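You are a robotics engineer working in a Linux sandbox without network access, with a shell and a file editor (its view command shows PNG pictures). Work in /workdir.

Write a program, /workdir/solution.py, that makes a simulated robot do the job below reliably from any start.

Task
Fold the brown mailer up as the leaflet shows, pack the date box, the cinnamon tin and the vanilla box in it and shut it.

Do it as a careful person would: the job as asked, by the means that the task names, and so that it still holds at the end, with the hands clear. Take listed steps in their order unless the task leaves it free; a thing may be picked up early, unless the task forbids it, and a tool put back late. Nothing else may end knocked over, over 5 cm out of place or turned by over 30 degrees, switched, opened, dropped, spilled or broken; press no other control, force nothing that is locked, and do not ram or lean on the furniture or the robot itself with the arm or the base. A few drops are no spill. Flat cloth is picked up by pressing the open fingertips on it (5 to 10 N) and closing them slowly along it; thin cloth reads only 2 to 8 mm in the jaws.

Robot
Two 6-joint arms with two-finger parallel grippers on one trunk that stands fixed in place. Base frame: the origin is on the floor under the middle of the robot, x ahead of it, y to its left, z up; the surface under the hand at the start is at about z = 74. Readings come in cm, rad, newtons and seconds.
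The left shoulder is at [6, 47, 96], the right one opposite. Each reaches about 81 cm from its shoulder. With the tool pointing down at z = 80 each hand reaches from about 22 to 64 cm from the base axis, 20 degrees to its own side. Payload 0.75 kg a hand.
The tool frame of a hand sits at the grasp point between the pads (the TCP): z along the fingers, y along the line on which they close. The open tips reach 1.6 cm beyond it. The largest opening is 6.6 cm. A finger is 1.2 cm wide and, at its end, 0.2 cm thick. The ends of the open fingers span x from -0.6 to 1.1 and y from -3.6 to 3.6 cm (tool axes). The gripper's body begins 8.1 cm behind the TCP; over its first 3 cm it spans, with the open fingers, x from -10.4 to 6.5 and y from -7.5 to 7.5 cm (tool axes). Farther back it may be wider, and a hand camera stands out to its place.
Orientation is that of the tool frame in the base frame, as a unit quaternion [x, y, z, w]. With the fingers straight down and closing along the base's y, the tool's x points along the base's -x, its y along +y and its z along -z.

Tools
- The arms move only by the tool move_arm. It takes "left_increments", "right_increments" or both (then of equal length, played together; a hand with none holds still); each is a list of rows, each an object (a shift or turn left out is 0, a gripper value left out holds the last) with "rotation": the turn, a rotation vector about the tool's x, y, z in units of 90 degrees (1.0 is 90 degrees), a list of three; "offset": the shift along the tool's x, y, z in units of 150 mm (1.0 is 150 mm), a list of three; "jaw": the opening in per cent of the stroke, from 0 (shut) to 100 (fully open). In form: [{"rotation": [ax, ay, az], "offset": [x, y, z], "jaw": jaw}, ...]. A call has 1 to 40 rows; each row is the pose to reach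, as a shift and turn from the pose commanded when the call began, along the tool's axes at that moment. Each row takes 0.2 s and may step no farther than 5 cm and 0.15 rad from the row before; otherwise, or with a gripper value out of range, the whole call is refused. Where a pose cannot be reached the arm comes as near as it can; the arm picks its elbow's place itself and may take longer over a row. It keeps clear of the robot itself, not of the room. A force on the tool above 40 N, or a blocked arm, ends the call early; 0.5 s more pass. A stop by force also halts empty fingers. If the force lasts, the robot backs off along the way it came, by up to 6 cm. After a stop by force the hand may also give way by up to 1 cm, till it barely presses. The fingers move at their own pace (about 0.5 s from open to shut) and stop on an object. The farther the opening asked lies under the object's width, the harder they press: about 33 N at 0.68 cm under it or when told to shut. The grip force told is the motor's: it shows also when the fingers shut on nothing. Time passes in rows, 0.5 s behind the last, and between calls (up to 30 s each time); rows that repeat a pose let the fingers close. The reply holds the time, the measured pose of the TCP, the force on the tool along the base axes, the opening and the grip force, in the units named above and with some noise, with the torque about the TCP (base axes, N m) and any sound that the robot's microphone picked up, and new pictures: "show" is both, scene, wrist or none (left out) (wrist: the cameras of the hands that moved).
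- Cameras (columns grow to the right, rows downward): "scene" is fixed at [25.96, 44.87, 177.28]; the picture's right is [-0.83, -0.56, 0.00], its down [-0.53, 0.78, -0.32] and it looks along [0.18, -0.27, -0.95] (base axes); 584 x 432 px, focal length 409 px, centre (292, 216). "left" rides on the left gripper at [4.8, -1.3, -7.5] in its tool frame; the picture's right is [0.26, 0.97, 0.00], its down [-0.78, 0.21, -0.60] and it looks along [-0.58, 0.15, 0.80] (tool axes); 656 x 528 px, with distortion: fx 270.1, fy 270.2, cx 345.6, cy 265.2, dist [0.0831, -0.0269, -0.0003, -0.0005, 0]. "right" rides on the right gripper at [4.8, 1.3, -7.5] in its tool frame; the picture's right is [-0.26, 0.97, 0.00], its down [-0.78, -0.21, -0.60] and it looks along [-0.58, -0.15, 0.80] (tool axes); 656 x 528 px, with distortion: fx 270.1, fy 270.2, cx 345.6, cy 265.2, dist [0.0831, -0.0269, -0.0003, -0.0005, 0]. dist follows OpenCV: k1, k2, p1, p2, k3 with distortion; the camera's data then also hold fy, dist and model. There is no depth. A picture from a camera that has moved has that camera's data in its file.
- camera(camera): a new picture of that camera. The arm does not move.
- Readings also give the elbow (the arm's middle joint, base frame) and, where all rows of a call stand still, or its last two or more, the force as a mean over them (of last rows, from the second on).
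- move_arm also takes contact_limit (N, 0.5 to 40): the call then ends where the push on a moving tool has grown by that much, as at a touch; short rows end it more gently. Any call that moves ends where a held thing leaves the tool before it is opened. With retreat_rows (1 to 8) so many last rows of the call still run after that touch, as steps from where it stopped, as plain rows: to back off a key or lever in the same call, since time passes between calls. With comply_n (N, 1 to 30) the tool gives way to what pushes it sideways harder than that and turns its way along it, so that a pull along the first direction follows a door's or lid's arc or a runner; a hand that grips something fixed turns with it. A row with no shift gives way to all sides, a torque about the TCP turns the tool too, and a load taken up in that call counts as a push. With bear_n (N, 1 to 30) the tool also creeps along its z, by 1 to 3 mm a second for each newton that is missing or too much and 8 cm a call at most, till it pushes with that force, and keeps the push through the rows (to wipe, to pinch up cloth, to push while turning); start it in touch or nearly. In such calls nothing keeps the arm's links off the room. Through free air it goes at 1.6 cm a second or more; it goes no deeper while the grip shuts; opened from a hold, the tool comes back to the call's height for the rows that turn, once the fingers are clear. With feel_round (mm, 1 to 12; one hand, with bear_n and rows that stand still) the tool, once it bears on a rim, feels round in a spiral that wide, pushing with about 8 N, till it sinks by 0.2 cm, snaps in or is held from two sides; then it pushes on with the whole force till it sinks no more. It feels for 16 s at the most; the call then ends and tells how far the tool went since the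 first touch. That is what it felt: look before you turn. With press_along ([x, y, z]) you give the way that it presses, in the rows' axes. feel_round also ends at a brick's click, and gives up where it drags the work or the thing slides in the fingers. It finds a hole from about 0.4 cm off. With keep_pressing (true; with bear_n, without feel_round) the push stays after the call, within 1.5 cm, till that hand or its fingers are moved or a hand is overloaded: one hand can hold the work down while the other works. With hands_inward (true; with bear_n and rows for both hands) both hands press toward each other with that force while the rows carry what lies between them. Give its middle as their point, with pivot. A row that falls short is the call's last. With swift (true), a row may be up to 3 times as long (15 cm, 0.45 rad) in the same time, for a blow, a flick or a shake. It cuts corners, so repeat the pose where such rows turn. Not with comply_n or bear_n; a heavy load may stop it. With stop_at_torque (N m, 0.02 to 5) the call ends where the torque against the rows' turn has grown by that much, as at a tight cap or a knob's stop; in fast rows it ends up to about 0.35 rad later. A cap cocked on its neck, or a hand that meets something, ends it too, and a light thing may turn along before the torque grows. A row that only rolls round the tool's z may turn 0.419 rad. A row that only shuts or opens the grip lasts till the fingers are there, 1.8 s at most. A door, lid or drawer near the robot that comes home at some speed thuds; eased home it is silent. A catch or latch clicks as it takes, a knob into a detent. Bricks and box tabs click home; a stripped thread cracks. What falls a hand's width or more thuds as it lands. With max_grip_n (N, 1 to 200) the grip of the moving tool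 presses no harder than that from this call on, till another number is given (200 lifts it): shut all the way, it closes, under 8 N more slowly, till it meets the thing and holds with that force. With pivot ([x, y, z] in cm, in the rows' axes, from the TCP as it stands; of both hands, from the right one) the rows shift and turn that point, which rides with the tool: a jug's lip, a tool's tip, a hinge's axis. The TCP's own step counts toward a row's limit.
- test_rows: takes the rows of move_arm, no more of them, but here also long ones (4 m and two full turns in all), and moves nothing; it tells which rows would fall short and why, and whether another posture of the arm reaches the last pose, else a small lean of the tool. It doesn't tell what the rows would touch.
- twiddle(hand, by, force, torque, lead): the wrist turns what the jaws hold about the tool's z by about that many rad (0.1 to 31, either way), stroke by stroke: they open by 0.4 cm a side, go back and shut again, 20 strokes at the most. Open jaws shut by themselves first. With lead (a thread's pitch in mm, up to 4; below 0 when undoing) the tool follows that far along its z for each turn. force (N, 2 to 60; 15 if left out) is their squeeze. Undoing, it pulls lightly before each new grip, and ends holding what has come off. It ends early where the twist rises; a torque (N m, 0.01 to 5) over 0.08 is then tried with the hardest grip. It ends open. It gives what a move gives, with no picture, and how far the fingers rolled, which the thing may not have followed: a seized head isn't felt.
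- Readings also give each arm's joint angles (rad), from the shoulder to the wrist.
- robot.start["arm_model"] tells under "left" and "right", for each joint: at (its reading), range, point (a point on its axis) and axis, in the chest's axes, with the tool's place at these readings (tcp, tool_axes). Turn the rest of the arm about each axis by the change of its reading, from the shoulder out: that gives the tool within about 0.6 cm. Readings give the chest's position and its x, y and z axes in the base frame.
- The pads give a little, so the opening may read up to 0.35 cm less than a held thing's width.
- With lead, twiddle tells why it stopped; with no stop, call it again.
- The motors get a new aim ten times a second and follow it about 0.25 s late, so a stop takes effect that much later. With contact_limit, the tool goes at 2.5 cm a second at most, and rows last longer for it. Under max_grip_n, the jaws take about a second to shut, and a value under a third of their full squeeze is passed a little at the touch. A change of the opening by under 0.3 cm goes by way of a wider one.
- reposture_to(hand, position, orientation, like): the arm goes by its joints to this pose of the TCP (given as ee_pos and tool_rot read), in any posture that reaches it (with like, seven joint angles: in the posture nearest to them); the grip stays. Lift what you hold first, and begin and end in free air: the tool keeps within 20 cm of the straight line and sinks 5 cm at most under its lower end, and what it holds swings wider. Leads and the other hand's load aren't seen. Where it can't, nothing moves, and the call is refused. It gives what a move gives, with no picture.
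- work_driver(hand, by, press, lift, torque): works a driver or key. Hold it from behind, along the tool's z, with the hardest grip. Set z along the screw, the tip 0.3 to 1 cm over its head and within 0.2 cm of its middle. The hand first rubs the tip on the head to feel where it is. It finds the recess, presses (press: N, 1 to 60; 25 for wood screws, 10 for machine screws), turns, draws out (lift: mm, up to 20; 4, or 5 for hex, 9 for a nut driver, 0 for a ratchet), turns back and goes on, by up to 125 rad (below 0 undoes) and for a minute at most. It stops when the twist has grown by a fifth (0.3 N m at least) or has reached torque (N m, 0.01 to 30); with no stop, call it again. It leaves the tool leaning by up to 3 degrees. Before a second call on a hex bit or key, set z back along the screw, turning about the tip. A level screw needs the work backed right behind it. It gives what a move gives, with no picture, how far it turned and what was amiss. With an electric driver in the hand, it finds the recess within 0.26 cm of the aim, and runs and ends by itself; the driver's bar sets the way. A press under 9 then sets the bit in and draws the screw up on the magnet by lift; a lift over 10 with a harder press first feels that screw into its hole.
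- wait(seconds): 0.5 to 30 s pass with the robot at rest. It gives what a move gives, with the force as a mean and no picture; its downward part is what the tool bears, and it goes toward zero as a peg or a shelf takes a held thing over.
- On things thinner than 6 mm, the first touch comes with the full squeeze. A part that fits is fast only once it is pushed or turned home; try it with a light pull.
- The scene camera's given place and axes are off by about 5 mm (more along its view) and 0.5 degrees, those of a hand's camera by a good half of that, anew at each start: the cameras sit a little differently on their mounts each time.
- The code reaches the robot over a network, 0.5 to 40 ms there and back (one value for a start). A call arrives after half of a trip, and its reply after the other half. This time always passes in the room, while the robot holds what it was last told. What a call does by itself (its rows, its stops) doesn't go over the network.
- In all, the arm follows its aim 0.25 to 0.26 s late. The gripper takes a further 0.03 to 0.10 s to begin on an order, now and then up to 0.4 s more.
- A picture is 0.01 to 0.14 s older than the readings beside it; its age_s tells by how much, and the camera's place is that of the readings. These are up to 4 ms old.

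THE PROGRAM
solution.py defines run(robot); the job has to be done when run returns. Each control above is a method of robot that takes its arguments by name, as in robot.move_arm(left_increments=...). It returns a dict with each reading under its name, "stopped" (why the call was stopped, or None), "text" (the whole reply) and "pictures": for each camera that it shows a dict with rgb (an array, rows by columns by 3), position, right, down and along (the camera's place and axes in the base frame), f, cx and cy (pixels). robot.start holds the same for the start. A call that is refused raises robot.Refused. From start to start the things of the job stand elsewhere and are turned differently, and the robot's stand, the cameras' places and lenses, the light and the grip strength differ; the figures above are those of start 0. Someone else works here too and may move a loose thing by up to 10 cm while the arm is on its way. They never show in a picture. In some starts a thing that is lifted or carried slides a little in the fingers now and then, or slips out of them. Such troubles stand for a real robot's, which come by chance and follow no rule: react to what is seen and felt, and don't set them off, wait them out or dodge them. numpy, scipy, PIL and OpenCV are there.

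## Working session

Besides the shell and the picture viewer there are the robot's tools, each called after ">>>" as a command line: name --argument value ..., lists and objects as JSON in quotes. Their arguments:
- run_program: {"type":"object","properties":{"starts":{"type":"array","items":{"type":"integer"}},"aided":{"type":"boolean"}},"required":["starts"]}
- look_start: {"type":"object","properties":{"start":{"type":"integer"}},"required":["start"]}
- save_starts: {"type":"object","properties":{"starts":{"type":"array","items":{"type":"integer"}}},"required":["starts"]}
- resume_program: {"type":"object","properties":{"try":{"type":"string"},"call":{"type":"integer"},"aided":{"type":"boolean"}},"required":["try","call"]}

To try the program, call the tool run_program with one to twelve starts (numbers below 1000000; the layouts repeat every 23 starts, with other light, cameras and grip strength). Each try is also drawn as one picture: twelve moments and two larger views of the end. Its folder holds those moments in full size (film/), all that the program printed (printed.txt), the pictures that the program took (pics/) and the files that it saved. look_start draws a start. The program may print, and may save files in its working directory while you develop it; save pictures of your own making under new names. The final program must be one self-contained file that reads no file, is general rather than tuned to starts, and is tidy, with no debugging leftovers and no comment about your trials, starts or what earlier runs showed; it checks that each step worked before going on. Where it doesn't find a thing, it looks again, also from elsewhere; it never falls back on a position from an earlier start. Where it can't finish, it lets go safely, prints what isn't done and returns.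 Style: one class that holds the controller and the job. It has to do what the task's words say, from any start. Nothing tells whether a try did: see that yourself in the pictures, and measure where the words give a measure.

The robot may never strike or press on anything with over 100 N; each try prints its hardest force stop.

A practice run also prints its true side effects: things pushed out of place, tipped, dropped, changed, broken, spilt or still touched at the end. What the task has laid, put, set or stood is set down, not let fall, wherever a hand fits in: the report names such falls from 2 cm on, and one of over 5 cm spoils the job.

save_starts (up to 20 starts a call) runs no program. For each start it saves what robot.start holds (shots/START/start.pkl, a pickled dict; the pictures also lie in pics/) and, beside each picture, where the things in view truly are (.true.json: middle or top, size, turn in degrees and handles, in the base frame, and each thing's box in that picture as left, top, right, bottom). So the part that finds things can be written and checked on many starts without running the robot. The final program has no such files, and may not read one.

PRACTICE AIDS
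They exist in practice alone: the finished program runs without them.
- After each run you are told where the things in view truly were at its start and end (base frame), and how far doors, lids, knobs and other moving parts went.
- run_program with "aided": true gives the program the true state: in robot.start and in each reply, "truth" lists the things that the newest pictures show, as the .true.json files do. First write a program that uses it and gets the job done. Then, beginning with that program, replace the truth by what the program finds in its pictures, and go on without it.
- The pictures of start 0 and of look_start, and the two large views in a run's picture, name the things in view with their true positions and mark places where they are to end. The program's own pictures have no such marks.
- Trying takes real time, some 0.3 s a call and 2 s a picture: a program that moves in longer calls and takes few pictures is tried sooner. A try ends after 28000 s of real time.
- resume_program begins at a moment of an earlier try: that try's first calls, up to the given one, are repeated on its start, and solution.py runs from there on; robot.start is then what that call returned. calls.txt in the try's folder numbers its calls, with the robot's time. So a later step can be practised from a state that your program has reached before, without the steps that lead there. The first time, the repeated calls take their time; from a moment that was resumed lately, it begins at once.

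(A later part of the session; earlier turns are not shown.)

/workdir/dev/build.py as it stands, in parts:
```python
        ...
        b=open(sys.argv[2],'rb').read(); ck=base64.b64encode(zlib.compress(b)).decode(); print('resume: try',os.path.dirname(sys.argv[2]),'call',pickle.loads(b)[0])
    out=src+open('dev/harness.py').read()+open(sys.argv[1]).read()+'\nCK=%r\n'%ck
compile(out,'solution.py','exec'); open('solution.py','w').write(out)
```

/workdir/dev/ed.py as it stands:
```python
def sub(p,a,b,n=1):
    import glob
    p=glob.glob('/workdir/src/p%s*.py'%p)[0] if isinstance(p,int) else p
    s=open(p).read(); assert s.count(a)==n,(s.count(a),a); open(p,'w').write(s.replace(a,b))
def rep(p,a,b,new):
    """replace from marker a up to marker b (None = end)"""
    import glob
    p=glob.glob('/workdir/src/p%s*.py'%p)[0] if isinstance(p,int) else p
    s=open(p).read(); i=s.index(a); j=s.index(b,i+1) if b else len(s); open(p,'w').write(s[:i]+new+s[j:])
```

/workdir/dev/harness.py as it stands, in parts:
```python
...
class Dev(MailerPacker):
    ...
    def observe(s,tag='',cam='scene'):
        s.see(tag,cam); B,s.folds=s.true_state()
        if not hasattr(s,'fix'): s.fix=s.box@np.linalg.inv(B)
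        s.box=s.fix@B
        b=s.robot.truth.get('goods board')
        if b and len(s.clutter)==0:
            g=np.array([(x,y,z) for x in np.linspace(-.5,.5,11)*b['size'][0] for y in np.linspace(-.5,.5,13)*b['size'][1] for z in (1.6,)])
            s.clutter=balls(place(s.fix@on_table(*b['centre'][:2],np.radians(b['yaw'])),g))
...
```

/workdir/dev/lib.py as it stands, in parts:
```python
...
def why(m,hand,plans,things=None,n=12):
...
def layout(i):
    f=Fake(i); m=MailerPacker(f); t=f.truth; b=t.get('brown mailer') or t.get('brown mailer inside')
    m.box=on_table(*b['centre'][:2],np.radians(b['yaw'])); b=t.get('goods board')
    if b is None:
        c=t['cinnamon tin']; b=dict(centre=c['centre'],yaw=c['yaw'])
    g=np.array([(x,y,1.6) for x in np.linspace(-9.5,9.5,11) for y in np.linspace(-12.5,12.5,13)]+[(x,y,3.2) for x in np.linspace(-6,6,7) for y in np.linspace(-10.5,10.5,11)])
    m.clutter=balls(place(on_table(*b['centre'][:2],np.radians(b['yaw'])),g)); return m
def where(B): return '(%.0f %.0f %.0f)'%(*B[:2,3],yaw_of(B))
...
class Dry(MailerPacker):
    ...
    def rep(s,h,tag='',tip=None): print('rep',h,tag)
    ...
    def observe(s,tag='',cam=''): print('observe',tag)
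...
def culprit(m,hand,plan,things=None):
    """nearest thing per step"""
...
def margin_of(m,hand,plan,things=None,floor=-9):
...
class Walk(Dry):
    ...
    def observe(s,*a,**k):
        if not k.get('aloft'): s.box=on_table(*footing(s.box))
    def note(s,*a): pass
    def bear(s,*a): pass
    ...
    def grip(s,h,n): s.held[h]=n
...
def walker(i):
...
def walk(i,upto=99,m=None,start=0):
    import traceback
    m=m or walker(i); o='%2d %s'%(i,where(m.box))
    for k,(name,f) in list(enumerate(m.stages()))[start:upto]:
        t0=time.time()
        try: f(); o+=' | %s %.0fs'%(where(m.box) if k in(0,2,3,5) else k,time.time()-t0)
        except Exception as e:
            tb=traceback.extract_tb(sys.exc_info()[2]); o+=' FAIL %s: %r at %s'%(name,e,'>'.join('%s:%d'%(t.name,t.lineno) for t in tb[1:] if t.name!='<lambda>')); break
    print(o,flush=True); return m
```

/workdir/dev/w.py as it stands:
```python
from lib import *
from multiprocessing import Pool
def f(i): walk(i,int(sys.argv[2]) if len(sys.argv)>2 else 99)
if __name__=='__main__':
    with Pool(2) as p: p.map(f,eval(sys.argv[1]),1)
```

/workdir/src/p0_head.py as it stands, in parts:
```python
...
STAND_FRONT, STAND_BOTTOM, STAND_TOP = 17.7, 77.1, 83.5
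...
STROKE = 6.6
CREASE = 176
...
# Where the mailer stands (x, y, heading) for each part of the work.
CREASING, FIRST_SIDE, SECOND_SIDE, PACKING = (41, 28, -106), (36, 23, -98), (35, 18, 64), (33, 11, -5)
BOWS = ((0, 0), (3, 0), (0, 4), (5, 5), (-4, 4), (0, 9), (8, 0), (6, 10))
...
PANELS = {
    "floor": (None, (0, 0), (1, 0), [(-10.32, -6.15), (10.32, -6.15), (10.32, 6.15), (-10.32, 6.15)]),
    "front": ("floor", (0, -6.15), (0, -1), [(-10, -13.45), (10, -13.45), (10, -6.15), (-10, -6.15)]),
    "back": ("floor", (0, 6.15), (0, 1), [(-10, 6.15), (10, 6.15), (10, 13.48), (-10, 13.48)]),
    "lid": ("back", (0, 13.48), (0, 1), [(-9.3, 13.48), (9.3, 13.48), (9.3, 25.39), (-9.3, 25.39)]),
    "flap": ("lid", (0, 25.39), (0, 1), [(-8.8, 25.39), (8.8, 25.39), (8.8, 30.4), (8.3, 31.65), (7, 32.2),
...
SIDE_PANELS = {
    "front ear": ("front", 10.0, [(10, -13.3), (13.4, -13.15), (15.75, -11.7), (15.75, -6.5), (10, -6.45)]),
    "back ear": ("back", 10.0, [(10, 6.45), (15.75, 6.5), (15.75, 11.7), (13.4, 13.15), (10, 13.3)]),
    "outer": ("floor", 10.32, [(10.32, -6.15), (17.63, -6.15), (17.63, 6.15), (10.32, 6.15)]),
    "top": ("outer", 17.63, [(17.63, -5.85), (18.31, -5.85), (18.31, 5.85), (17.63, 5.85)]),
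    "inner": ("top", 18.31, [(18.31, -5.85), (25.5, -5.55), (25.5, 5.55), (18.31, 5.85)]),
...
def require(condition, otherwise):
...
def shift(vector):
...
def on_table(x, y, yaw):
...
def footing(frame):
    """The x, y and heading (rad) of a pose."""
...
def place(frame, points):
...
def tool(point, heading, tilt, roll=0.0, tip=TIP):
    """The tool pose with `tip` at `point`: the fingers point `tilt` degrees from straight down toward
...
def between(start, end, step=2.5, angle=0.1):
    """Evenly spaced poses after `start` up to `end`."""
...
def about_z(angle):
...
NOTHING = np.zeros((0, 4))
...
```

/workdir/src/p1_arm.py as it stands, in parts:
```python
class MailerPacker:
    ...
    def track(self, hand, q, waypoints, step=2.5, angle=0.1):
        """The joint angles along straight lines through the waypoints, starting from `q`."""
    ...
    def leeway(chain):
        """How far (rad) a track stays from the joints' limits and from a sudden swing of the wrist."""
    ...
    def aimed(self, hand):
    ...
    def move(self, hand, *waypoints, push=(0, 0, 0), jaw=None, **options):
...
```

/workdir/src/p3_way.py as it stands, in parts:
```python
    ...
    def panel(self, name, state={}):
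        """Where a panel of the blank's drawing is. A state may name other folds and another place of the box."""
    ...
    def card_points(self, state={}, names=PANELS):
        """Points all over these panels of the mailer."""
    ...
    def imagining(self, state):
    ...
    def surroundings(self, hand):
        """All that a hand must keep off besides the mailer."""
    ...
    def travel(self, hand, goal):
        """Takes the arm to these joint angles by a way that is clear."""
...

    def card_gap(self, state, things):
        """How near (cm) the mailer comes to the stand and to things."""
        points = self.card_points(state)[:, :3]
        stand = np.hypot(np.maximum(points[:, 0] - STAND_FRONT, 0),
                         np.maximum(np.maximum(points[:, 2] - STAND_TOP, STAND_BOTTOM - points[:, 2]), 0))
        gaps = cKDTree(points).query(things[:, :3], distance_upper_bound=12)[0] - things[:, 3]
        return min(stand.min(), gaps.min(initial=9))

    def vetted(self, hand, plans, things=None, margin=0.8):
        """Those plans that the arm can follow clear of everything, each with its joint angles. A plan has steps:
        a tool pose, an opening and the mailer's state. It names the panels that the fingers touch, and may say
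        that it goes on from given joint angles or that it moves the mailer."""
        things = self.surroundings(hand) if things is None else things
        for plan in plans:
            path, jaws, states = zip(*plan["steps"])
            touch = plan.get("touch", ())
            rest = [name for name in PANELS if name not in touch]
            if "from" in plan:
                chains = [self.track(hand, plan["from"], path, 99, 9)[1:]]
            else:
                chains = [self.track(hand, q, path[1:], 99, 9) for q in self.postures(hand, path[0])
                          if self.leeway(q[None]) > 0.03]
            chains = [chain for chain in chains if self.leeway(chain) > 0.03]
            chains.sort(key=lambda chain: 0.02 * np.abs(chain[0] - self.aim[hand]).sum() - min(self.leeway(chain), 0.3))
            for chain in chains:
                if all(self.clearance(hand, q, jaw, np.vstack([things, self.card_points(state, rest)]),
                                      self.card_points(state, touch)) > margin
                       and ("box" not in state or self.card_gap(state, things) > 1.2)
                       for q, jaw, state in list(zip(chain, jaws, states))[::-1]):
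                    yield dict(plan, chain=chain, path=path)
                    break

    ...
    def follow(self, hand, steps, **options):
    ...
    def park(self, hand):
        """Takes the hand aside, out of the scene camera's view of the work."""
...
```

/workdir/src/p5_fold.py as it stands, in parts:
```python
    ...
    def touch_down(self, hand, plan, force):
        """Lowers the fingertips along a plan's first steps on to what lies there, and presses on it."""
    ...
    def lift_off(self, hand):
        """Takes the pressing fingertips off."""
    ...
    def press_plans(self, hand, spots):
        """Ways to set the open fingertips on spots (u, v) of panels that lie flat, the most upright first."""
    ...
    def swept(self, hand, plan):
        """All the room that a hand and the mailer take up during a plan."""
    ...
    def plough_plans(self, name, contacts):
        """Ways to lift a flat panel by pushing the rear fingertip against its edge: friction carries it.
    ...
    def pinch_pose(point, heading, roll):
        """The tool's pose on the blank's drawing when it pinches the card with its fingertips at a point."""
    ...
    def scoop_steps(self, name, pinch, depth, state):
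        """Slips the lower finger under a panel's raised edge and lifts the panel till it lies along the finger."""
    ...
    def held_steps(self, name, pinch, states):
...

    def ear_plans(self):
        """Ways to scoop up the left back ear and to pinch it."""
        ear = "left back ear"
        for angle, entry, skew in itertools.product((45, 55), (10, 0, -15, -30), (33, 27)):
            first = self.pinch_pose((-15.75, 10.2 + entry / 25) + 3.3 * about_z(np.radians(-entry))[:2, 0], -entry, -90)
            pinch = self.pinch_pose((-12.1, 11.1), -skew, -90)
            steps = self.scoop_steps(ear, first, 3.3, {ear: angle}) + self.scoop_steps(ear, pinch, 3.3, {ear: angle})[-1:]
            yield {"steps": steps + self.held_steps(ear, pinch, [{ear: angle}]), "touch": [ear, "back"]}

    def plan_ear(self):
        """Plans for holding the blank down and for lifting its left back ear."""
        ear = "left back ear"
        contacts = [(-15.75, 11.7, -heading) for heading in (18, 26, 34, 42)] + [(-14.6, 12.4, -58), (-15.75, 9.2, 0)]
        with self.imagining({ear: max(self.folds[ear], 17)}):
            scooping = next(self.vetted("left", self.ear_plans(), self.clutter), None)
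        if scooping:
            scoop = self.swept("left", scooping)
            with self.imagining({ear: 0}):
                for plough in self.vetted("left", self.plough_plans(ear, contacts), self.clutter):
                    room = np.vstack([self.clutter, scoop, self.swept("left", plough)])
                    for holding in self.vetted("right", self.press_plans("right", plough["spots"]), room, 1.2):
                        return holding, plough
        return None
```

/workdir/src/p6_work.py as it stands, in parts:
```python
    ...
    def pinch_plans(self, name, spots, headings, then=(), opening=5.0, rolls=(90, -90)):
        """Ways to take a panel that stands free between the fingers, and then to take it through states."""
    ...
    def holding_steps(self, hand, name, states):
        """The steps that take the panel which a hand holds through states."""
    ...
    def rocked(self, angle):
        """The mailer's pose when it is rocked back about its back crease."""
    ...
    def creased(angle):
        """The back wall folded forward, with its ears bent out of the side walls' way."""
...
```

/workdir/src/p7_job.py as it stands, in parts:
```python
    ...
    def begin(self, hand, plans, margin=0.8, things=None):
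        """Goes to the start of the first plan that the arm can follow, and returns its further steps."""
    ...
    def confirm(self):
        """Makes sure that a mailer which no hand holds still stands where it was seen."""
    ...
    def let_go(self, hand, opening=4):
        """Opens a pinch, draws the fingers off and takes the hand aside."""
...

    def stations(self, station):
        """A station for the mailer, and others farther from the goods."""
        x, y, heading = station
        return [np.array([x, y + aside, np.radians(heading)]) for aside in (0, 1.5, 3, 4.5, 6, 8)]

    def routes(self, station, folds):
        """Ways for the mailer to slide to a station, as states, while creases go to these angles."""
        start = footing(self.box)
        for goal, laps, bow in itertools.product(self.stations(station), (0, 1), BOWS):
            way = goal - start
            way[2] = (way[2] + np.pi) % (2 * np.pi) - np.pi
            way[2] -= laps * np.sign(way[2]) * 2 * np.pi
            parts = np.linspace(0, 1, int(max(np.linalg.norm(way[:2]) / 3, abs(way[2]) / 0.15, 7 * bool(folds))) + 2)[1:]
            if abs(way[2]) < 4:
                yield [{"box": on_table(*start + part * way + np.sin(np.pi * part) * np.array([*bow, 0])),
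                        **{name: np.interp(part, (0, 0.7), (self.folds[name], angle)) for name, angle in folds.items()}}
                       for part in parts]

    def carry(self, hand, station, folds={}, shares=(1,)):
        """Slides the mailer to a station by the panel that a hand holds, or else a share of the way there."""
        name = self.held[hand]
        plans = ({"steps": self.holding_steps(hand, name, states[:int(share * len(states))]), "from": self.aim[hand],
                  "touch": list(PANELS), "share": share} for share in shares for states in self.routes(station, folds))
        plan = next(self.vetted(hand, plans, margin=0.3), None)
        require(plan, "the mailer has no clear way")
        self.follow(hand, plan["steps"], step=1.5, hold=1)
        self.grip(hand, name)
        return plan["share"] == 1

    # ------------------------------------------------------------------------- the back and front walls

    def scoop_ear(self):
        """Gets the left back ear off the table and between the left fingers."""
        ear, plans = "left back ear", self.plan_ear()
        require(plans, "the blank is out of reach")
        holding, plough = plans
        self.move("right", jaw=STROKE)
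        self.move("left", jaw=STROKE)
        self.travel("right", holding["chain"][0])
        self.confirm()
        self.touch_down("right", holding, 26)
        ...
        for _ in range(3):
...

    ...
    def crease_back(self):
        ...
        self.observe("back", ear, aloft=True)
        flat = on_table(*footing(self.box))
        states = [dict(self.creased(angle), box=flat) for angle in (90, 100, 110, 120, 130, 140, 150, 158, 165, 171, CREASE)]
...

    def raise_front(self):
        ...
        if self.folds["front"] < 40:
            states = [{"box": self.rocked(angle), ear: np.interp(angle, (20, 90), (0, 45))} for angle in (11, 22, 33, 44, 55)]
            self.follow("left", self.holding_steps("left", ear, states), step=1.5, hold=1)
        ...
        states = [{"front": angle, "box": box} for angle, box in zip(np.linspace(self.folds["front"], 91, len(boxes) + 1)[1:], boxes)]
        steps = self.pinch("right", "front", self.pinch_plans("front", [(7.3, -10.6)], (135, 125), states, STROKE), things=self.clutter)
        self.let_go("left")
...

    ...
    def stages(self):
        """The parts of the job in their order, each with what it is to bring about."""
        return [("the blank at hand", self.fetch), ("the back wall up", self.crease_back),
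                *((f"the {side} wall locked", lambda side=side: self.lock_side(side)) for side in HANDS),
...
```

```bash
cd /workdir/dev; python3 - <<'E'
from ed import *
rep(5,"    def ear_plans(self)","    def plan_ear(self)",'''    def ear_plans(self, then=()):
        """Ways to scoop up the left back ear and to pinch it, and then to take it through states."""
        ear = "left back ear"
        for angle, entry, skew in itertools.product((45, 55), (10, 0, -15, -30), (33, 27)):
            first = self.pinch_pose((-15.75, 10.2 + entry / 25) + 3.3 * about_z(np.radians(-entry))[:2, 0], -entry, -90)
            pinch = self.pinch_pose((-12.1, 11.1), -skew, -90)
            steps = self.scoop_steps(ear, first, 3.3, {ear: angle}) + self.scoop_steps(ear, pinch, 3.3, {ear: angle})[-1:]
            yield {"steps": steps + self.held_steps(ear, pinch, [{ear: angle}, *then]), "touch": [ear, "back"]}

    def scoop_plan(self, then=()):
        ear = "left back ear"
        with self.imagining({ear: max(self.folds[ear], 17)}):
            return next(self.vetted("left", self.ear_plans(then), self.clutter, 0.6), None)

''')
rep(5,"    def plan_ear(self)",None,'''    def plan_ear(self, scooping):
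        """Plans for holding the blank down and for lifting its left back ear, to go with a plan for scooping it."""
        ear = "left back ear"
        contacts = [(-15.75, 11.7, -heading) for heading in (18, 26, 34, 42)] + [(-14.6, 12.4, -58), (-15.75, 9.2, 0)]
        scoop = self.swept("left", dict(scooping, steps=scooping["steps"][:6]))
        with self.imagining({ear: 0}):
            for plough in self.vetted("left", self.plough_plans(ear, contacts), self.clutter):
                room = np.vstack([self.clutter, scoop, self.swept("left", plough)])
                for holding in self.vetted("right", self.press_plans("right", plough["spots"]), room, 1.2):
                    return holding, plough
        return None
''')
E
cat > t13.py <<'E'
from lib import *
E='left back ear'
def f(i):
    m=walker(i); o='%2d %s'%(i,where(m.box)); t0=time.time()
    with m.imagining({E:45}): routes=list(itertools.islice((r for r in m.routes(CREASING,{'back':90,E:0}) if all(m.card_gap(s,m.clutter)>1.2 for s in r)),3))
    for r in routes:
        then=r+[dict(r[-1],**m.creased(a)) for a in (120,150,176)]
        p=m.scoop_plan(then); o+=' | %s %s'%(where(r[-1]['box']),p and '%.2f'%m.leeway(p['chain']))
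        if p: o+=' hold %s'%bool(m.plan_ear(p)); break
    else:
        p=m.scoop_plan(); o+=' plain %s %s'%(bool(p),p and bool(m.plan_ear(p)))
    print(o,'%.1fs'%(time.time()-t0),flush=True)
from multiprocessing import Pool
with Pool(2) as p: p.map(f,range(23),1)
E
sed -i 's/for part in parts\]/for part in parts]/; s/np.interp(part, (0, 0.7), (self.folds/np.interp(part, (0, 1), (self.folds/' ../src/p7_job.py; OMP_NUM_THREADS=1 python3 t13.py | sort -n
```

```text
 0 (35 30 -91) | (41 28 -106) None | (41 28 -106) None | (41 28 -106) None plain True True 3.1s
 1 (35 20 -80) | (41 28 -106) None | (41 28 -106) None | (41 28 -106) None plain True True 2.5s
 2 (40 23 -66) | (41 28 -106) None | (41 28 -106) None | (41 28 -106) None plain True True 2.8s
 3 (28 23 -86) | (41 28 -106) None | (41 28 -106) None | (41 28 -106) None plain True True 2.7s
 4 (31 14 -74) | (41 28 -106) None | (41 28 -106) None | (41 28 -106) None plain True True 2.7s
 5 (36 29 -66) | (41 28 -106) None | (41 28 -106) None | (41 28 -106) None plain True True 3.1s
 6 (40 24 -69) | (41 28 -106) None | (41 28 -106) None | (41 28 -106) None plain True True 2.7s
 7 (27 32 -93) | (41 28 -106) None | (41 28 -106) None | (41 28 -106) None plain True True 3.1s
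 8 (32 18 -90) | (41 28 -106) None | (41 28 -106) None | (41 28 -106) None plain True True 2.1s
 9 (38 32 -92) | (41 28 -106) None | (41 28 -106) None | (41 28 -106) None plain True True 3.0s
10 (44 27 -57) | (41 28 -106) None | (41 28 -106) None | (41 28 -106) None plain True True 7.5s
11 (32 25 -60) | (41 28 -106) None | (41 28 -106) None | (41 28 -106) None plain True True 2.8s
12 (34 25 -87) | (41 28 -106) None | (41 28 -106) None | (41 28 -106) None plain True True 2.7s
13 (38 11 -59) | (41 28 -106) None | (41 28 -106) None | (41 28 -106) None plain True True 1.8s
14 (34 20 -79) | (41 28 -106) None | (41 28 -106) None | (41 28 -106) None plain True True 2.5s
15 (44 28 -32) | (41 28 -106) None | (41 28 -106) None | (41 28 -106) None plain True False 8.7s
16 (34 32 -114) | (41 28 -106) None | (41 28 -106) None | (41 28 -106) None plain True True 3.3s
17 (38 22 -66) | (41 28 -106) None | (41 28 -106) None | (41 28 -106) None plain True True 2.0s
18 (34 29 -57) | (41 28 -106) None | (41 28 -106) None | (41 28 -106) None plain True True 3.1s
19 (38 29 -90) | (41 28 -106) None | (41 28 -106) None | (41 28 -106) None plain True True 2.6s
20 (41 30 -54) | (41 28 -106) None | (41 28 -106) None | (41 28 -106) None plain True True 8.4s
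21 (50 31 6) | (41 28 -106) None | (41 28 -106) None | (41 28 -106) None plain False None 3.6s
22 (33 22 -86) | (41 28 -106) None | (41 28 -106) None | (41 28 -106) None plain True True 2.7s
```

```bash
cd /workdir/dev; python3 - <<'E'
from ed import *
sub(3,'''            chains = [chain for chain in chains if self.leeway(chain) > 0.03]
''','''            chains = [chain for chain in chains if self.leeway(chain) > 0.03
                      and self.leeway(self.track(hand, chain[-1], plan.get("later", ()), 5, 0.25)) > 0.03]
''')
sub(3,'''and may say
        that it goes on from given joint angles or that it moves the mailer."""''','''and may say
        that it goes on from given joint angles, and which poses must be in reach later."""''')
sub(5,'''yield {"steps": steps + self.held_steps(ear, pinch, [{ear: angle}, *then]), "touch": [ear, "back"]}''',
'''yield {"steps": steps + self.held_steps(ear, pinch, [{ear: angle}]), "touch": [ear, "back"],
                   "later": [self.panel(ear, state) @ pinch for state in then]}''')
sub(5,'''self.swept("left", dict(scooping, steps=scooping["steps"][:6]))''','''self.swept("left", scooping)''')
E
OMP_NUM_THREADS=1 python3 t13.py | sort -n
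```

```text
 0 (35 30 -91) | (41 28 -106) 0.05 hold True 0.6s
 1 (35 20 -80) | (41 28 -106) 0.24 hold True 0.3s
 2 (40 23 -66) | (41 28 -106) 0.24 hold True 0.7s
 3 (28 23 -86) | (41 28 -106) 0.29 hold True 0.3s
 4 (31 14 -74) | (41 28 -106) 0.28 hold True 0.4s
 5 (36 29 -66) | (41 28 -106) 0.28 hold True 0.7s
 6 (40 24 -69) | (41 28 -106) 0.23 hold True 0.6s
 7 (27 32 -93) | (41 28 -106) 0.22 hold True 0.9s
 8 (32 18 -90) | (41 28 -106) 0.22 hold True 0.3s
 9 (38 32 -92) | (41 28 -106) 0.05 hold True 0.7s
10 (44 27 -57) | (41 28 -106) 0.21 hold True 6.1s
11 (32 25 -60) | (41 28 -106) 0.28 hold True 0.7s
12 (34 25 -87) | (41 28 -106) 0.20 hold True 0.3s
13 (38 11 -59) | (41 28 -106) 0.22 hold True 0.5s
14 (34 20 -79) | (41 28 -106) 0.25 hold True 0.5s
15 (44 28 -32) | (41 28 -106) 0.10 hold False 9.3s
16 (34 32 -114) | (41 28 -106) None | (41 28 -106) None | (41 28 -106) None plain True True 2.6s
17 (38 22 -66) | (41 28 -106) 0.26 hold True 0.6s
18 (34 29 -57) | (41 28 -106) 0.32 hold True 0.9s
19 (38 29 -90) | (41 28 -106) 0.15 hold True 0.7s
20 (41 30 -54) | (41 28 -106) 0.27 hold True 5.9s
21 (50 31 6) | (41 28 -106) None | (41 28 -106) None | (41 28 -106) None plain False None 2.8s
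22 (33 22 -86) | (41 28 -106) 0.24 hold True 0.3s
```

```bash
cd /workdir/dev; python3 - <<'E'
from ed import *
rep(7,"    def carry(self, hand","    # ------------------------------------------------------------------------- the back and front",'''    def carry(self, hand, station, folds={}):
        """Slides the mailer to a station by the panel that a hand holds."""
        name = self.held[hand]
        plans = ({"steps": self.holding_steps(hand, name, states), "from": self.aim[hand], "touch": list(PANELS)}
                 for states in self.routes(station, folds))
        plan = next(self.vetted(hand, plans, margin=0.3), None)
        require(plan, "the mailer has no clear way")
        self.follow(hand, plan["steps"], step=1.5, hold=1)
        self.grip(hand, name)

''')
rep(7,"    def scoop_ear(self)","        flat = on_table(*footing(self.box))",'''    def creasing_states(self):
        """The states through which the back wall is raised and creased, if the mailer has a clear way."""
        with self.imagining({"left back ear": 45}):
            for route in self.routes(CREASING, {"back": 90, "left back ear": 0}):
                if all(self.card_gap(state, self.clutter) > 1.2 for state in route):
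                    return route + [dict(route[-1], **self.creased(angle)) for angle in (120, 150, CREASE)]
        raise RuntimeError("the blank has no clear way")

    def plan_lifting(self):
        """Plans for holding the blank down, ploughing its ear up and scooping it, if it lies within reach."""
        scooping = self.scoop_plan(self.creasing_states())
        return scooping and self.plan_ear(scooping)

    def scoop_ear(self):
        """Gets the left back ear off the table and between the left fingers."""
        ear, plans = "left back ear", self.plan_lifting()
        require(plans, "the blank is out of reach")
        holding, plough = plans
        self.move("right", jaw=STROKE)
        self.move("left", jaw=STROKE)
        self.travel("right", holding["chain"][0])
        self.confirm()
        self.touch_down("right", holding, 26)
        self.held["right"] = "floor"
        self.observe()
        for _ in range(3):
            if self.folds[ear] < 12:
                self.folds[ear] = max(self.folds[ear], np.degrees(np.arcsin(self.plough("left", plough, 18) / 5.75)) - 20)
                self.note("left", "ploughed %.0f" % self.folds[ear])
        steps = self.begin("left", self.ear_plans(self.creasing_states()), 0.5, self.clutter)
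        self.follow("left", steps[:1], step=1.5)
        self.follow("left", steps[1:4], step=0.8)
        self.follow("left", steps[4:], step=0.7, hold=2)
        self.lift_off("right")
        del self.held["right"]
        self.grip("left", ear)
        self.park("right")

    def take_ear(self):
        ear = "left back ear"
        if "left" in self.held:
            return
        if self.folds["back"] < 25:
            self.scoop_ear()
        else:
            self.pinch("left", ear, self.pinch_plans(ear, [(-12.1, 11.1)], (-33, -42, -50), rolls=[-90]), 0.3)

    def crease_back(self):
        """Folds the back wall nearly on to the floor, so that it springs back to upright."""
        ear = "left back ear"
        self.take_ear()
        self.carry("left", CREASING, {"back": 90, ear: 0})
        self.observe("back", ear, aloft=True)
''')
sub(7,'''("the blank at hand", self.fetch), ''','')
sub('lib.py',"k in(0,2,3,5)","k in(0,1,2,4)")
E
OMP_NUM_THREADS=1 OPENBLAS_NUM_THREADS=1 timeout 550 python3 w.py "range(23)" | sort -n | cut -c1-250
```

```text
 0 (35 30 -91) | (41 28 -106) 2s FAIL the left wall locked: RuntimeError('the right hand cannot get to its work') at lock_side:1269>raise_front:1174>pinch:1043>begin:1027
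 1 (35 20 -80) | (41 28 -106) 2s | (36 23 -98) 5s | (35 22 64) 10s | 3 1s | (33 11 -5) 2s | 5 1s | 6 1s | 7 0s | 8 3s
 2 (40 23 -66) | (41 28 -106) 2s | (36 23 -98) 5s | (35 22 64) 10s | 3 1s | (33 11 -5) 2s | 5 1s | 6 1s | 7 1s | 8 3s
 3 (28 23 -86) | (41 28 -106) 2s | (36 23 -98) 5s | (35 22 64) 10s | 3 1s | (33 11 -5) 2s | 5 1s | 6 1s | 7 1s | 8 3s
 4 (31 14 -74) | (41 28 -106) 2s | (36 23 -98) 5s | (35 22 64) 10s | 3 1s | (33 11 -5) 2s | 5 1s | 6 1s | 7 1s | 8 3s
 5 (36 29 -66) | (41 28 -106) 2s | (36 23 -98) 5s | (35 22 64) 10s | 3 1s | (33 11 -5) 2s | 5 1s | 6 1s | 7 0s | 8 3s
 6 (40 24 -69) | (41 28 -106) 2s | (36 23 -98) 5s | (35 22 64) 10s | 3 1s | (33 11 -5) 2s | 5 1s | 6 1s | 7 0s | 8 4s
 7 (27 32 -93) | (41 28 -106) 3s FAIL the left wall locked: RuntimeError('the right hand cannot get to its work') at lock_side:1269>raise_front:1174>pinch:1043>begin:1027
 8 (32 18 -90) | (41 28 -106) 2s | (36 23 -98) 5s | (35 22 64) 10s | 3 1s | (33 11 -5) 2s | 5 1s | 6 1s | 7 0s | 8 3s
 9 (38 32 -92) | (41 28 -106) 2s FAIL the left wall locked: RuntimeError('the right hand cannot get to its work') at lock_side:1269>raise_front:1174>pinch:1043>begin:1027
10 (44 27 -57) | (41 28 -106) 8s | (36 23 -98) 5s | (35 22 64) 11s | 3 1s | (33 11 -5) 2s | 5 1s | 6 1s | 7 1s | 8 3s
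11 (32 25 -60) | (41 28 -106) 2s FAIL the left wall locked: RuntimeError('the right hand cannot get to its work') at lock_side:1269>raise_front:1174>pinch:1043>begin:1027
12 (34 25 -87) | (41 28 -106) 2s | (36 23 -98) 5s | (35 22 64) 11s | 3 1s | (33 11 -5) 2s | 5 1s | 6 1s | 7 1s | 8 3s
13 (38 11 -59) | (41 28 -106) 2s | (36 23 -98) 5s | (35 22 64) 10s | 3 1s | (33 11 -5) 2s | 5 1s | 6 1s | 7 1s | 8 4s
14 (34 20 -79) | (41 28 -106) 2s | (36 23 -98) 5s | (35 22 64) 10s | 3 1s | (33 11 -5) 2s | 5 1s | 6 1s | 7 0s | 8 3s
15 (44 28 -32) FAIL the back wall up: RuntimeError('the blank is out of reach') at crease_back:1140>take_ear:1133>scoop_ear:1106>require:80
16 (34 32 -114) FAIL the back wall up: RuntimeError('the blank is out of reach') at crease_back:1140>take_ear:1133>scoop_ear:1106>require:80
17 (38 22 -66) | (41 28 -106) 2s | (36 23 -98) 5s | (35 22 64) 10s | 3 1s | (33 11 -5) 2s | 5 1s | 6 1s | 7 1s | 8 3s
18 (34 29 -57) | (41 28 -106) 3s | (36 23 -98) 5s | (35 22 64) 10s | 3 1s | (33 11 -5) 2s | 5 1s | 6 1s | 7 1s | 8 3s
19 (38 29 -90) | (41 28 -106) 2s FAIL the left wall locked: RuntimeError('the right hand cannot get to its work') at lock_side:1269>raise_front:1174>pinch:1043>begin:1027
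20 (41 30 -54) | (41 28 -106) 8s | (36 23 -98) 5s | (35 22 64) 10s | 3 1s | (33 11 -5) 2s | 5 1s | 6 1s | 7 1s | 8 3s
21 (50 31 6) FAIL the back wall up: RuntimeError('the blank is out of reach') at crease_back:1140>take_ear:1133>scoop_ear:1106>require:80
22 (33 22 -86) | (41 28 -106) 2s | (36 23 -98) 5s | (35 22 64) 10s | 3 1s | (33 11 -5) 2s | 5 1s | 6 1s | 7 1s | 8 3s
```

```bash
cd /workdir/dev; cat > t14.py <<'E'
from lib import *
E='left back ear'
m=walk(1,1); m.clutter=NOTHING
ms={i:layout(i).clutter for i in (0,7,9,11,19,21,12)}
def ev(x,y,yaw,R):
    m.box=flat=on_table(x,y,np.radians(yaw)); m.folds.update({'back':80,'front':0})
    gaps=min(m.card_gap({},c) for c in ms.values())
    m.box=m.rocked(R); boxes=between(m.box,flat,99,np.radians(R)/5.99)
    st=[{'front':a,'box':b} for a,b in zip(np.linspace(0,91,7)[1:],boxes)]
    r=max((margin_of(m,'right',p,NOTHING) for p in m.pinch_plans('front',[(7.3,-10.6)],(135,125,145),st,STROKE)),key=lambda r:min(r[0],r[1]*8))
    return '%4.1f %4.1f/%5.2f'%(gaps,*r)
for R in (38,55):
  print('rock',R)
  for yaw in (-98,-108,-118):
    for y in (23,26,29): print(yaw,y,' | '.join(ev(x,y,yaw,R) for x in (32,34,36,39,42)))
E
OMP_NUM_THREADS=1 python3 t14.py
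```

```text
 1 (35 20 -80) | (41 28 -106) 1s
rock 38
-98 23  1.5 -0.5/ 0.27 |  1.5 -0.5/ 0.24 |  1.5 -0.5/ 0.06 |  1.5  0.4/ 0.16 |  1.5  1.7/ 0.13
-98 26  1.5 -0.5/ 0.21 |  1.5 -0.5/ 0.20 |  1.5 -0.5/ 0.17 |  1.5  0.1/ 0.12 |  1.5  1.7/ 0.05
-98 29  2.4 -0.5/ 0.10 |  2.4 -0.5/ 0.07 |  2.7 -9.0/-0.51 |  2.1 -9.0/-0.52 |  1.5 -9.0/-0.48
-108 23  1.5 -0.5/ 0.04 |  1.5 -0.5/ 0.18 |  1.5 -0.5/ 0.19 |  1.5 -0.5/ 0.06 |  1.5  0.4/ 0.17
-108 26  1.7 -0.5/ 0.03 |  1.7 -0.5/ 0.08 |  1.7 -0.5/ 0.07 |  1.5 -0.5/ 0.05 |  1.5 -9.0/-0.33
-108 29  2.9 -0.5/ 0.07 |  2.9 -0.5/ 0.06 |  2.6 -0.5/ 0.03 |  2.7 -9.0/-0.22 |  2.5 -9.0/-0.24
-118 23  1.5 -0.5/ 0.14 |  1.5 -0.5/ 0.14 |  1.5 -0.5/ 0.14 |  1.5 -0.5/ 0.13 |  1.5 -0.5/ 0.11
-118 26  2.4 -9.0/-0.22 |  2.4 -9.0/-0.22 |  2.3 -9.0/-0.22 |  2.4 -9.0/-0.22 |  1.5 -9.0/-0.22
-118 29  2.9 -9.0/-0.22 |  2.9 -9.0/-0.22 |  3.0 -9.0/-0.22 |  4.0 -9.0/-0.22 |  3.1 -9.0/-0.22
rock 55
-98 23  1.5  1.8/ 0.27 |  1.5  2.0/ 0.24 |  1.5  2.7/ 0.21 |  1.5  1.7/ 0.23 |  1.5  1.7/ 0.18
-98 26  1.5  1.8/ 0.15 |  1.5  2.0/ 0.11 |  1.5  1.7/ 0.17 |  1.5  1.7/ 0.12 |  1.5  0.9/ 0.10
-98 29  2.4  0.5/ 0.10 |  2.4  0.8/ 0.07 |  2.7  0.9/ 0.10 |  2.1  0.9/ 0.04 |  1.5 -9.0/-0.48
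-108 23  1.5 -0.3/ 0.24 |  1.5  1.6/ 0.22 |  1.5  2.0/ 0.19 |  1.5  1.7/ 0.22 |  1.5  1.7/ 0.17
-108 26  1.7 -0.3/ 0.10 |  1.7  1.6/ 0.07 |  1.7  0.7/ 0.15 |  1.5  1.7/ 0.10 |  1.5  0.9/ 0.11
-108 29  2.9 -0.5/ 0.06 |  2.9 -0.5/ 0.10 |  2.6 -0.2/ 0.07 |  2.7 -9.0/-0.21 |  2.5 -9.0/-0.24
-118 23  1.5 -0.5/ 0.25 |  1.5 -0.5/ 0.24 |  1.5  0.4/ 0.21 |  1.5  1.7/ 0.17 |  1.5  1.3/ 0.17
-118 26  2.4 -0.5/ 0.13 |  2.4 -0.5/ 0.11 |  2.3  0.4/ 0.04 |  2.4  0.7/ 0.10 |  1.5  1.3/ 0.06
-118 29  2.9 -0.5/ 0.04 |  2.9 -9.0/-0.17 |  3.0 -9.0/-0.20 |  4.0 -9.0/-0.22 |  3.1 -9.0/-0.22
```

```bash
cd /workdir/dev; python3 - <<'E'
from ed import *
sub('lib.py',"g=np.array([(x,y,1.6) for x in np.linspace(-9.5,9.5,11) for y in np.linspace(-12.5,12.5,13)]+","g=np.array([(x,y,z) for x in np.linspace(-9.5,9.5,11) for y in np.linspace(-12.5,12.5,13) for z in (0.15,1.6) if z>1 or abs(x)>9 or abs(y)>12]+")
sub('harness.py',"for z in (1.6,)])","for z in (0.15,1.6)])")
E
cat > t14.py <<'E'
from lib import *
E='left back ear'
m=walk(1,1); G=m.pinch_pose((-12.1,11.1),-33,-90)
ms={i:layout(i).clutter for i in (0,7,9,11,19,21,12,6)}
ALL=np.vstack(list(ms.values()))
def ev(a):
    x,y,yaw=a
    m.box=flat=on_table(x,y,np.radians(yaw)); m.folds.update({'back':90,'front':0})
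    gaps=m.card_gap({},ALL)
    S=m.held_steps(E,G,[{'box':m.rocked(w),E:np.interp(w,(20,90),(0,45))} for w in np.linspace(0,66,7)])
    l=margin_of(m,'left',{'steps':S,'touch':list(PANELS)},NOTHING)
    R=52; m.folds['back']=77; m.box=m.rocked(R); boxes=between(m.box,flat,99,np.radians(R)/5.99)
    st=[{'front':a,'box':b} for a,b in zip(np.linspace(0,91,7)[1:],boxes)]
    r=max((margin_of(m,'right',p,ALL) for p in m.pinch_plans('front',[(7.3,-10.6)],(135,125,145),st,STROKE)),key=lambda r:min(r[0],r[1]*8))
    return '%3.1f L%5.2f R%4.1f/%5.2f'%(gaps,l[1],*r)
for yaw in (-82,-90,-98,-108):
    for y in (25,27,29): print(yaw,y,' | '.join(ev((x,y,yaw)) for x in (33,35,37,39,41)))
for i,c in ms.items():
    o=''
    for yaw in (-82,-90,-98,-108):
        for y in np.arange(20,34,0.5):
            m.box=on_table(37,y,np.radians(yaw))
            if m.card_gap({},c)>0.9 : break
        o+=' %.1f'%y
    print(i,o)
E
OMP_NUM_THREADS=1 python3 t14.py
```

```text
 1 (35 20 -80) | (41 28 -106) 2s
-82 25 0.1 L 0.41 R 1.3/ 0.22 | 0.1 L 0.41 R 1.7/ 0.18 | 0.1 L 0.39 R 2.6/ 0.14 | 0.1 L 0.34 R 0.9/ 0.12 | 0.2 L 0.29 R 0.6/ 0.07
-82 27 0.3 L 0.42 R 1.3/ 0.17 | 0.2 L 0.42 R 1.3/ 0.13 | 0.3 L 0.38 R 1.3/ 0.09 | 0.1 L 0.33 R 1.3/ 0.04 | 0.1 L 0.28 R-9.0/-0.10
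-82 29 2.2 L 0.42 R 1.3/ 0.10 | 1.9 L 0.41 R 1.3/ 0.06 | 1.6 L 0.37 R-9.0/-0.07 | 1.4 L 0.32 R-9.0/-0.22 | 1.2 L 0.27 R-9.0/-0.22
-90 25 0.2 L 0.39 R 1.6/ 0.24 | 0.1 L 0.35 R 1.7/ 0.21 | 0.1 L 0.30 R 1.7/ 0.18 | 0.2 L 0.25 R 1.7/ 0.14 | 0.1 L 0.19 R 1.7/ 0.09
-90 27 0.5 L 0.38 R 1.6/ 0.17 | 0.1 L 0.34 R 1.7/ 0.14 | 0.3 L 0.29 R 0.9/ 0.11 | 0.3 L 0.24 R 1.7/ 0.05 | 0.3 L 0.18 R-9.0/-0.75
-90 29 2.3 L 0.35 R 1.6/ 0.08 | 2.1 L 0.34 R 1.7/ 0.04 | 1.5 L 0.29 R-9.0/-0.70 | 0.9 L 0.23 R-9.0/-0.68 | 0.9 L 0.17 R-9.0/-0.22
-98 25 0.2 L 0.32 R 1.8/ 0.18 | 0.1 L 0.26 R 1.6/ 0.22 | 0.1 L 0.21 R 1.7/ 0.19 | 0.2 L 0.14 R 1.7/ 0.16 | 0.1 L 0.06 R 1.7/ 0.12
-98 27 0.5 L 0.31 R 1.8/ 0.07 | 0.2 L 0.26 R 1.6/ 0.15 | 0.1 L 0.20 R 1.7/ 0.11 | 0.4 L 0.13 R 1.7/ 0.07 | 0.2 L 0.05 R 0.9/ 0.09
-98 29 1.8 L 0.31 R 0.5/ 0.09 | 2.1 L 0.25 R 0.8/ 0.11 | 2.1 L 0.19 R 0.9/ 0.08 | 1.6 L 0.13 R 0.9/ 0.04 | 1.1 L 0.04 R-9.0/-0.51
-108 25 0.3 L 0.21 R 0.5/ 0.14 | 0.3 L 0.14 R 1.8/ 0.11 | 0.3 L 0.06 R 1.5/ 0.18 | 0.3 L-0.04 R 1.7/ 0.15 | 0.3 L-0.28 R 1.7/ 0.11
-108 27 2.1 L 0.21 R-0.1/ 0.14 | 2.0 L 0.14 R 0.5/ 0.12 | 0.2 L 0.06 R 1.5/ 0.09 | 0.2 L-0.04 R 0.9/ 0.11 | 0.5 L-0.28 R 0.9/ 0.08
-108 29 2.9 L 0.21 R-0.1/ 0.04 | 2.8 L 0.14 R-0.5/ 0.09 | 1.8 L 0.06 R 0.6/ 0.06 | 2.2 L-0.05 R-9.0/-0.21 | 2.2 L-0.28 R-9.0/-0.24
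0  28.5 28.5 28.0 26.0
7  28.0 28.0 28.0 28.5
9  26.5 25.5 26.5 26.0
11  23.0 22.5 23.0 20.0
19  25.0 25.0 25.0 24.0
21  26.0 25.5 25.5 24.0
12  21.5 22.5 22.0 22.0
6  20.0 20.0 20.0 20.0
```

```bash
cd /workdir/dev; python3 - <<'E'
from ed import *
sub(0,"(36, 23, -98)","(36, 23, -98)")
sub(7,"for aside in (0, 1.5, 3, 4.5, 6, 8)]","for aside in (0, 1.5, 3, 4, 5, 6, 7.5)]")
sub(7,"for angle in (11, 22, 33, 44, 55)]","for angle in range(11, 67, 11)]")
sub(7,'''[(7.3, -10.6)], (135, 125), states, STROKE), things=self.clutter)''','''[(8.2, -10.9)], (135, 125, 145), states, STROKE), 0.4, self.clutter)''')
sub('lib.py','''        if not k.get('aloft'): s.box=on_table(*footing(s.box))''','''        if not k.get('aloft'): s.box=on_table(*footing(s.box))
        elif s.box[2,2]<0.6: s.box=s.rocked(-14); s.folds['back']-=14''')
E
cat > t15.py <<'E'
from lib import *
m=walk(1,2)
plans=[{"steps": [(m.box @ tool((-9.98, -1, h), 90, 0, r), j, {}) for h, j in ((12, 4), (8, 4), (3.6, 4), (3.6, 0))],"touch": [f"left {n}" for n in SIDE_PANELS if n != "wing"]} for r in (180, 0)]
m.pinch('left','left outer',plans,-0.5); m.let_go('right')
for r in itertools.islice(m.routes(SECOND_SIDE,{}),4):
    p={'steps':m.holding_steps('left','left outer',r),'touch':list(PANELS),'from':m.aim['left']}
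    why(m,'left',[p]); print(np.round([m.card_gap(s,m.surroundings('left')) for s in r],1))
E
OMP_NUM_THREADS=1 python3 t15.py; OMP_NUM_THREADS=1 OPENBLAS_NUM_THREADS=1 timeout 550 python3 w.py "[0,7,9,11,19,1]" 3 | sort -n | cut -c1-250
```

```text
 1 (35 20 -80) | (41 28 -106) 2s | (36 23 -98) 3s
z [-0.  0. -1.] lee 0.33 clear [3.1 3.1 3.1 3.1 3.1 3.1 3.1 3.1 3.1 3.1 3.1 3.1 3.1 3.1 3.1 3.1 3.1 3.1 3.1]
[6.6 5.6 5.8 5.5 4.9 6.4 6.  5.9 6.  5.5 4.  3.  2.2 1.6 1.4 1.4 1.7 2.4 3.3]
z [-0.  0. -1.] lee 0.33 clear [3.1 3.1 3.1 3.1 3.1 3.1 3.1 3.1 3.1 3.1 3.1 3.1 3.1 3.1 3.1 3.1 3.1 3.1 3.1]
[6.3 5.4 5.4 4.7 5.  8.  8.8 8.8 9.  8.1 6.5 5.1 4.1 3.3 2.8 2.5 2.5 2.8 3.3]
z [-0.  0. -1.] lee 0.31 clear [3.1 3.1 3.1 3.1 3.1 3.1 3.1 3.1 3.1 3.1 3.1 3.1 3.1 3.1 3.1 3.1 3.1 3.1 3.1]
[7.1 6.9 7.7 7.7 7.1 6.4 6.  5.9 6.  5.5 4.  3.  2.2 1.6 1.4 1.4 1.7 2.4 3.3]
z [-0.  0. -1.] lee 0.30 clear [3.1 3.1 3.1 3.1 3.1 3.1 3.1 3.1 3.1 3.1 3.1 3.1 3.1 3.1 3.1 3.1 3.1 3.1 3.1]
[6.7 6.9 7.4 7.1 9.  9.  9.  9.  9.  9.  8.2 6.7 5.4 4.5 3.8 3.3 3.1 3.1 3.3]
 0 (35 30 -91) | (41 30 -106) 3s FAIL the left wall locked: RuntimeError('the right hand cannot get to its work') at lock_side:1269>raise_front:1174>pinch:1043>begin:1027
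 1 (35 20 -80) | (41 28 -106) 1s | (36 23 -98) 3s | (35 18 64) 3s
 7 (27 32 -93) | (41 28 -106) 3s | (36 28 -98) 5s FAIL the right wall locked: RuntimeError('the mailer has no clear way') at lock_side:1267>turn_round:1188>carry:1084>require:80
 9 (38 32 -92) | (41 28 -106) 3s | (36 27 -98) 4s | (35 18 64) 3s
11 (32 25 -60) | (41 28 -106) 2s | (36 24 -98) 4s | (35 18 64) 4s
19 (38 29 -90) | (41 28 -106) 2s | (36 26 -98) 4s | (35 18 64) 4s
```

```bash
cd /workdir/dev; python3 - <<'E'
from ed import *
sub(7,"np.sin(np.pi * part) * np.array([*bow, 0])","abs(np.sin(np.pi * part)) ** 0.6 * np.array([*bow, 0])")
E
cat > t15.py <<'E'
from lib import *
m=walk(0,2); print(where(m.box)); crease = place(m.box, (0, 6.15, 0))
flat = on_table(*crease[:2], footing(m.box)[2]) @ shift((0, -6.15, 0)); print(where(flat))
boxes = between(m.box, flat, 99, max(np.arccos(m.box[2, 2]) / 5.99, 1e-3))
states = [{"front": angle, "box": box} for angle, box in zip(np.linspace(m.folds["front"], 91, len(boxes) + 1)[1:], boxes)]
why(m,'right',m.pinch_plans("front", [(8.2, -10.9)], (135, 125, 145), states, STROKE),m.clutter); print([m.card_gap(s,m.clutter) for s in states])
walk(7,3)
E
OMP_NUM_THREADS=1 python3 t15.py
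```

```text
 0 (35 30 -91) | (41 30 -106) 2s FAIL the left wall locked: RuntimeError('the right hand cannot get to its work') at lock_side:1269>raise_front:1174>pinch:1043>begin:1027
(38 28 -98)
(36 28 -98)
  lee -0.60 step 9 joint 3 swing 0.26
z [ 0.09  0.7  -0.71] lee 0.13 clear [6.5 5.1 2.5 2.5 2.5 2.5 2.5 2.5 2.4 2.5]
  lee -0.47 step 9 joint 5 swing 0.18
  lee -0.35 step 9 joint 3 swing 0.18
  lee -0.01 step 9 joint 1 swing 0.20
  lee -0.45 step 9 joint 5 swing 0.20
  lee -0.15 step 9 joint 1 swing 0.85
[np.float64(1.1092076243140643), np.float64(1.0470273068939866), np.float64(1.0426957796817886), np.float64(1.0846680479910098), np.float64(1.200311003023224), np.float64(1.434234060863468)]
 7 (27 32 -93) | (41 28 -106) 1s | (36 28 -98) 2s FAIL the right wall locked: RuntimeError('the mailer has no clear way') at lock_side:1267>turn_round:1188>carry:1084>require:80
```

```bash
cd /workdir/dev; python3 - <<'E'
from ed import *
sub(3,'''> margin
                       and ("box" not in state or self.card_gap(state, things) > 1.2)
''','''> margin
''')
rep(3,"    def card_gap(","    def vetted(",'''    def card_gap(self, state):
        """How near (cm) the mailer comes to the stand and to the goods on their board."""
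        points = self.card_points(state)[:, :3]
        stand = np.hypot(np.maximum(points[:, 0] - STAND_FRONT, 0),
                         np.maximum(np.maximum(points[:, 2] - STAND_TOP, STAND_BOTTOM - points[:, 2]), 0))
        return min(stand.min(), cKDTree(points).query(self.clutter[:, :3], distance_upper_bound=9)[0].min(initial=9))

''')
rep(7,"    def stations(self","    def carry(self",'''    def routes(self, station, folds):
        """Clear ways for the mailer to slide to a station, or to a place beside it that is farther from the goods,
        while creases go to these angles."""
        start, least = footing(self.box), min(self.card_gap({}) - 0.2, 1.0)
        for aside in (0, 1.5, 3, 4, 5, 6, 7.5):
            way = np.array([station[0], station[1] + aside, np.radians(station[2])]) - start
            if self.card_gap({"box": on_table(*start + way), **folds}) < 1.3:
                continue
            way[2] = (way[2] + np.pi) % (2 * np.pi) - np.pi
            for spin, bow in itertools.product((way[2], way[2] - np.sign(way[2]) * 2 * np.pi), BOWS):
                parts = np.linspace(0, 1, int(max(np.linalg.norm(way[:2]) / 3, abs(spin) / 0.15, 7 * bool(folds))) + 2)[1:]
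                states = [{"box": on_table(*start + part * np.r_[way[:2], spin] + abs(np.sin(np.pi * part)) ** 0.6 * np.r_[bow, 0]),
                           **{name: np.interp(part, (0, 1), (self.folds[name], angle)) for name, angle in folds.items()}}
                          for part in parts]
                if abs(spin) < 4 and all(self.card_gap(state) > least for state in states):
                    yield states

''')
rep(7,'''        with self.imagining({"left back ear": 45}):''',"    def plan_lifting",'''        with self.imagining({"left back ear": 45}):
            route = next(self.routes(CREASING, {"back": 90, "left back ear": 0}), None)
        require(route, "the blank has no clear way")
        return route + [dict(route[-1], **self.creased(angle)) for angle in (120, 150, CREASE)]

''')
E
cat > t15.py <<'E'
from lib import *
m=walk(7,2)
plans=[{"steps": [(m.box @ tool((-9.98, -1, h), 90, 0, r), j, {}) for h, j in ((12, 4), (8, 4), (3.6, 4), (3.6, 0))],"touch": [f"left {n}" for n in SIDE_PANELS if n != "wing"]} for r in (180, 0)]
m.pinch('left','left outer',plans,-0.5); m.let_go('right'); print(m.aim['left'])
for r in itertools.islice(m.routes(SECOND_SIDE,{}),4):
    p={'steps':m.holding_steps('left','left outer',r),'touch':list(PANELS),'from':m.aim['left']}
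    why(m,'left',[p]); print(np.round([m.card_gap(s) for s in r],1))
walk(0,3)
E
OMP_NUM_THREADS=1 python3 t15.py
```

```text
 7 (27 32 -93) | (41 28 -106) 1s | (36 29 -98) 1s
[ 0.26  0.28  2.23 -0.    0.64  0.12]
[1.7 1.1 1.3 2.3 3.8 5.8 8.1 8.8 9.  8.1 6.5 5.2 4.3 3.6 3.1 2.9 3.  3.2 3.3]
[3.1 2.6 3.5 4.8 6.5 6.4 6.  5.9 6.  5.5 4.  3.  2.2 1.6 1.4 1.4 1.7 2.4 3.3]
[3.4 3.6 4.7 6.3 8.2 9.  9.  9.  9.  9.  8.3 6.8 5.7 4.8 4.3 3.9 3.8 3.8 3.3]
[4.8 5.2 6.5 8.  7.1 6.4 6.  5.9 6.  5.5 4.  3.  2.2 1.6 1.4 1.4 1.7 2.4 3.3]
 0 (35 30 -91) | (41 30 -106) 1s | (36 28 -98) 1s FAIL the right wall locked: RuntimeError('the mailer has no clear way') at lock_side:1263>turn_round:1184>carry:1081>require:80
```

```bash
cd /workdir/dev; cat >> t15.py <<'E'
print(m.track('left',m.aim['left'],[s[0] for s in p['steps']],99,9)[::4]); print((np.linalg.inv(m.box)@m.aimed('left'))[:3,0])
for p in plans: print(culprit(m,'left',p))
E
sed -i '/^walk(0,3)/d' t15.py; OMP_NUM_THREADS=1 python3 t15.py | tail -10
```

```text
[3.4 3.6 4.7 6.3 8.2 9.  9.  9.  9.  9.  8.3 6.8 5.7 4.8 4.3 3.9 3.8 3.8 3.3]
[4.8 5.2 6.5 8.  7.1 6.4 6.  5.9 6.  5.5 4.  3.  2.2 1.6 1.4 1.4 1.7 2.4 3.3]
[[ 0.26  0.28  2.23 -0.    0.64  0.12]
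 [ 0.19  0.14  2.47 -0.    0.54  0.65]
 [ 0.43  0.08  2.56 -0.    0.5   1.48]
 [ 0.74  0.16  2.43 -0.    0.55  2.39]
 [ 0.91  0.36  2.08 -0.    0.71  3.16]]
[-0. -1. -0.]
lee -0.02 Lwing 4.9 | Lwing 4.0 | Lwing 3.1 | Lwing 3.1
lee 0.55 flap 1.5 | Lwing 0.6 | lid -0.1 | lid -0.1
```

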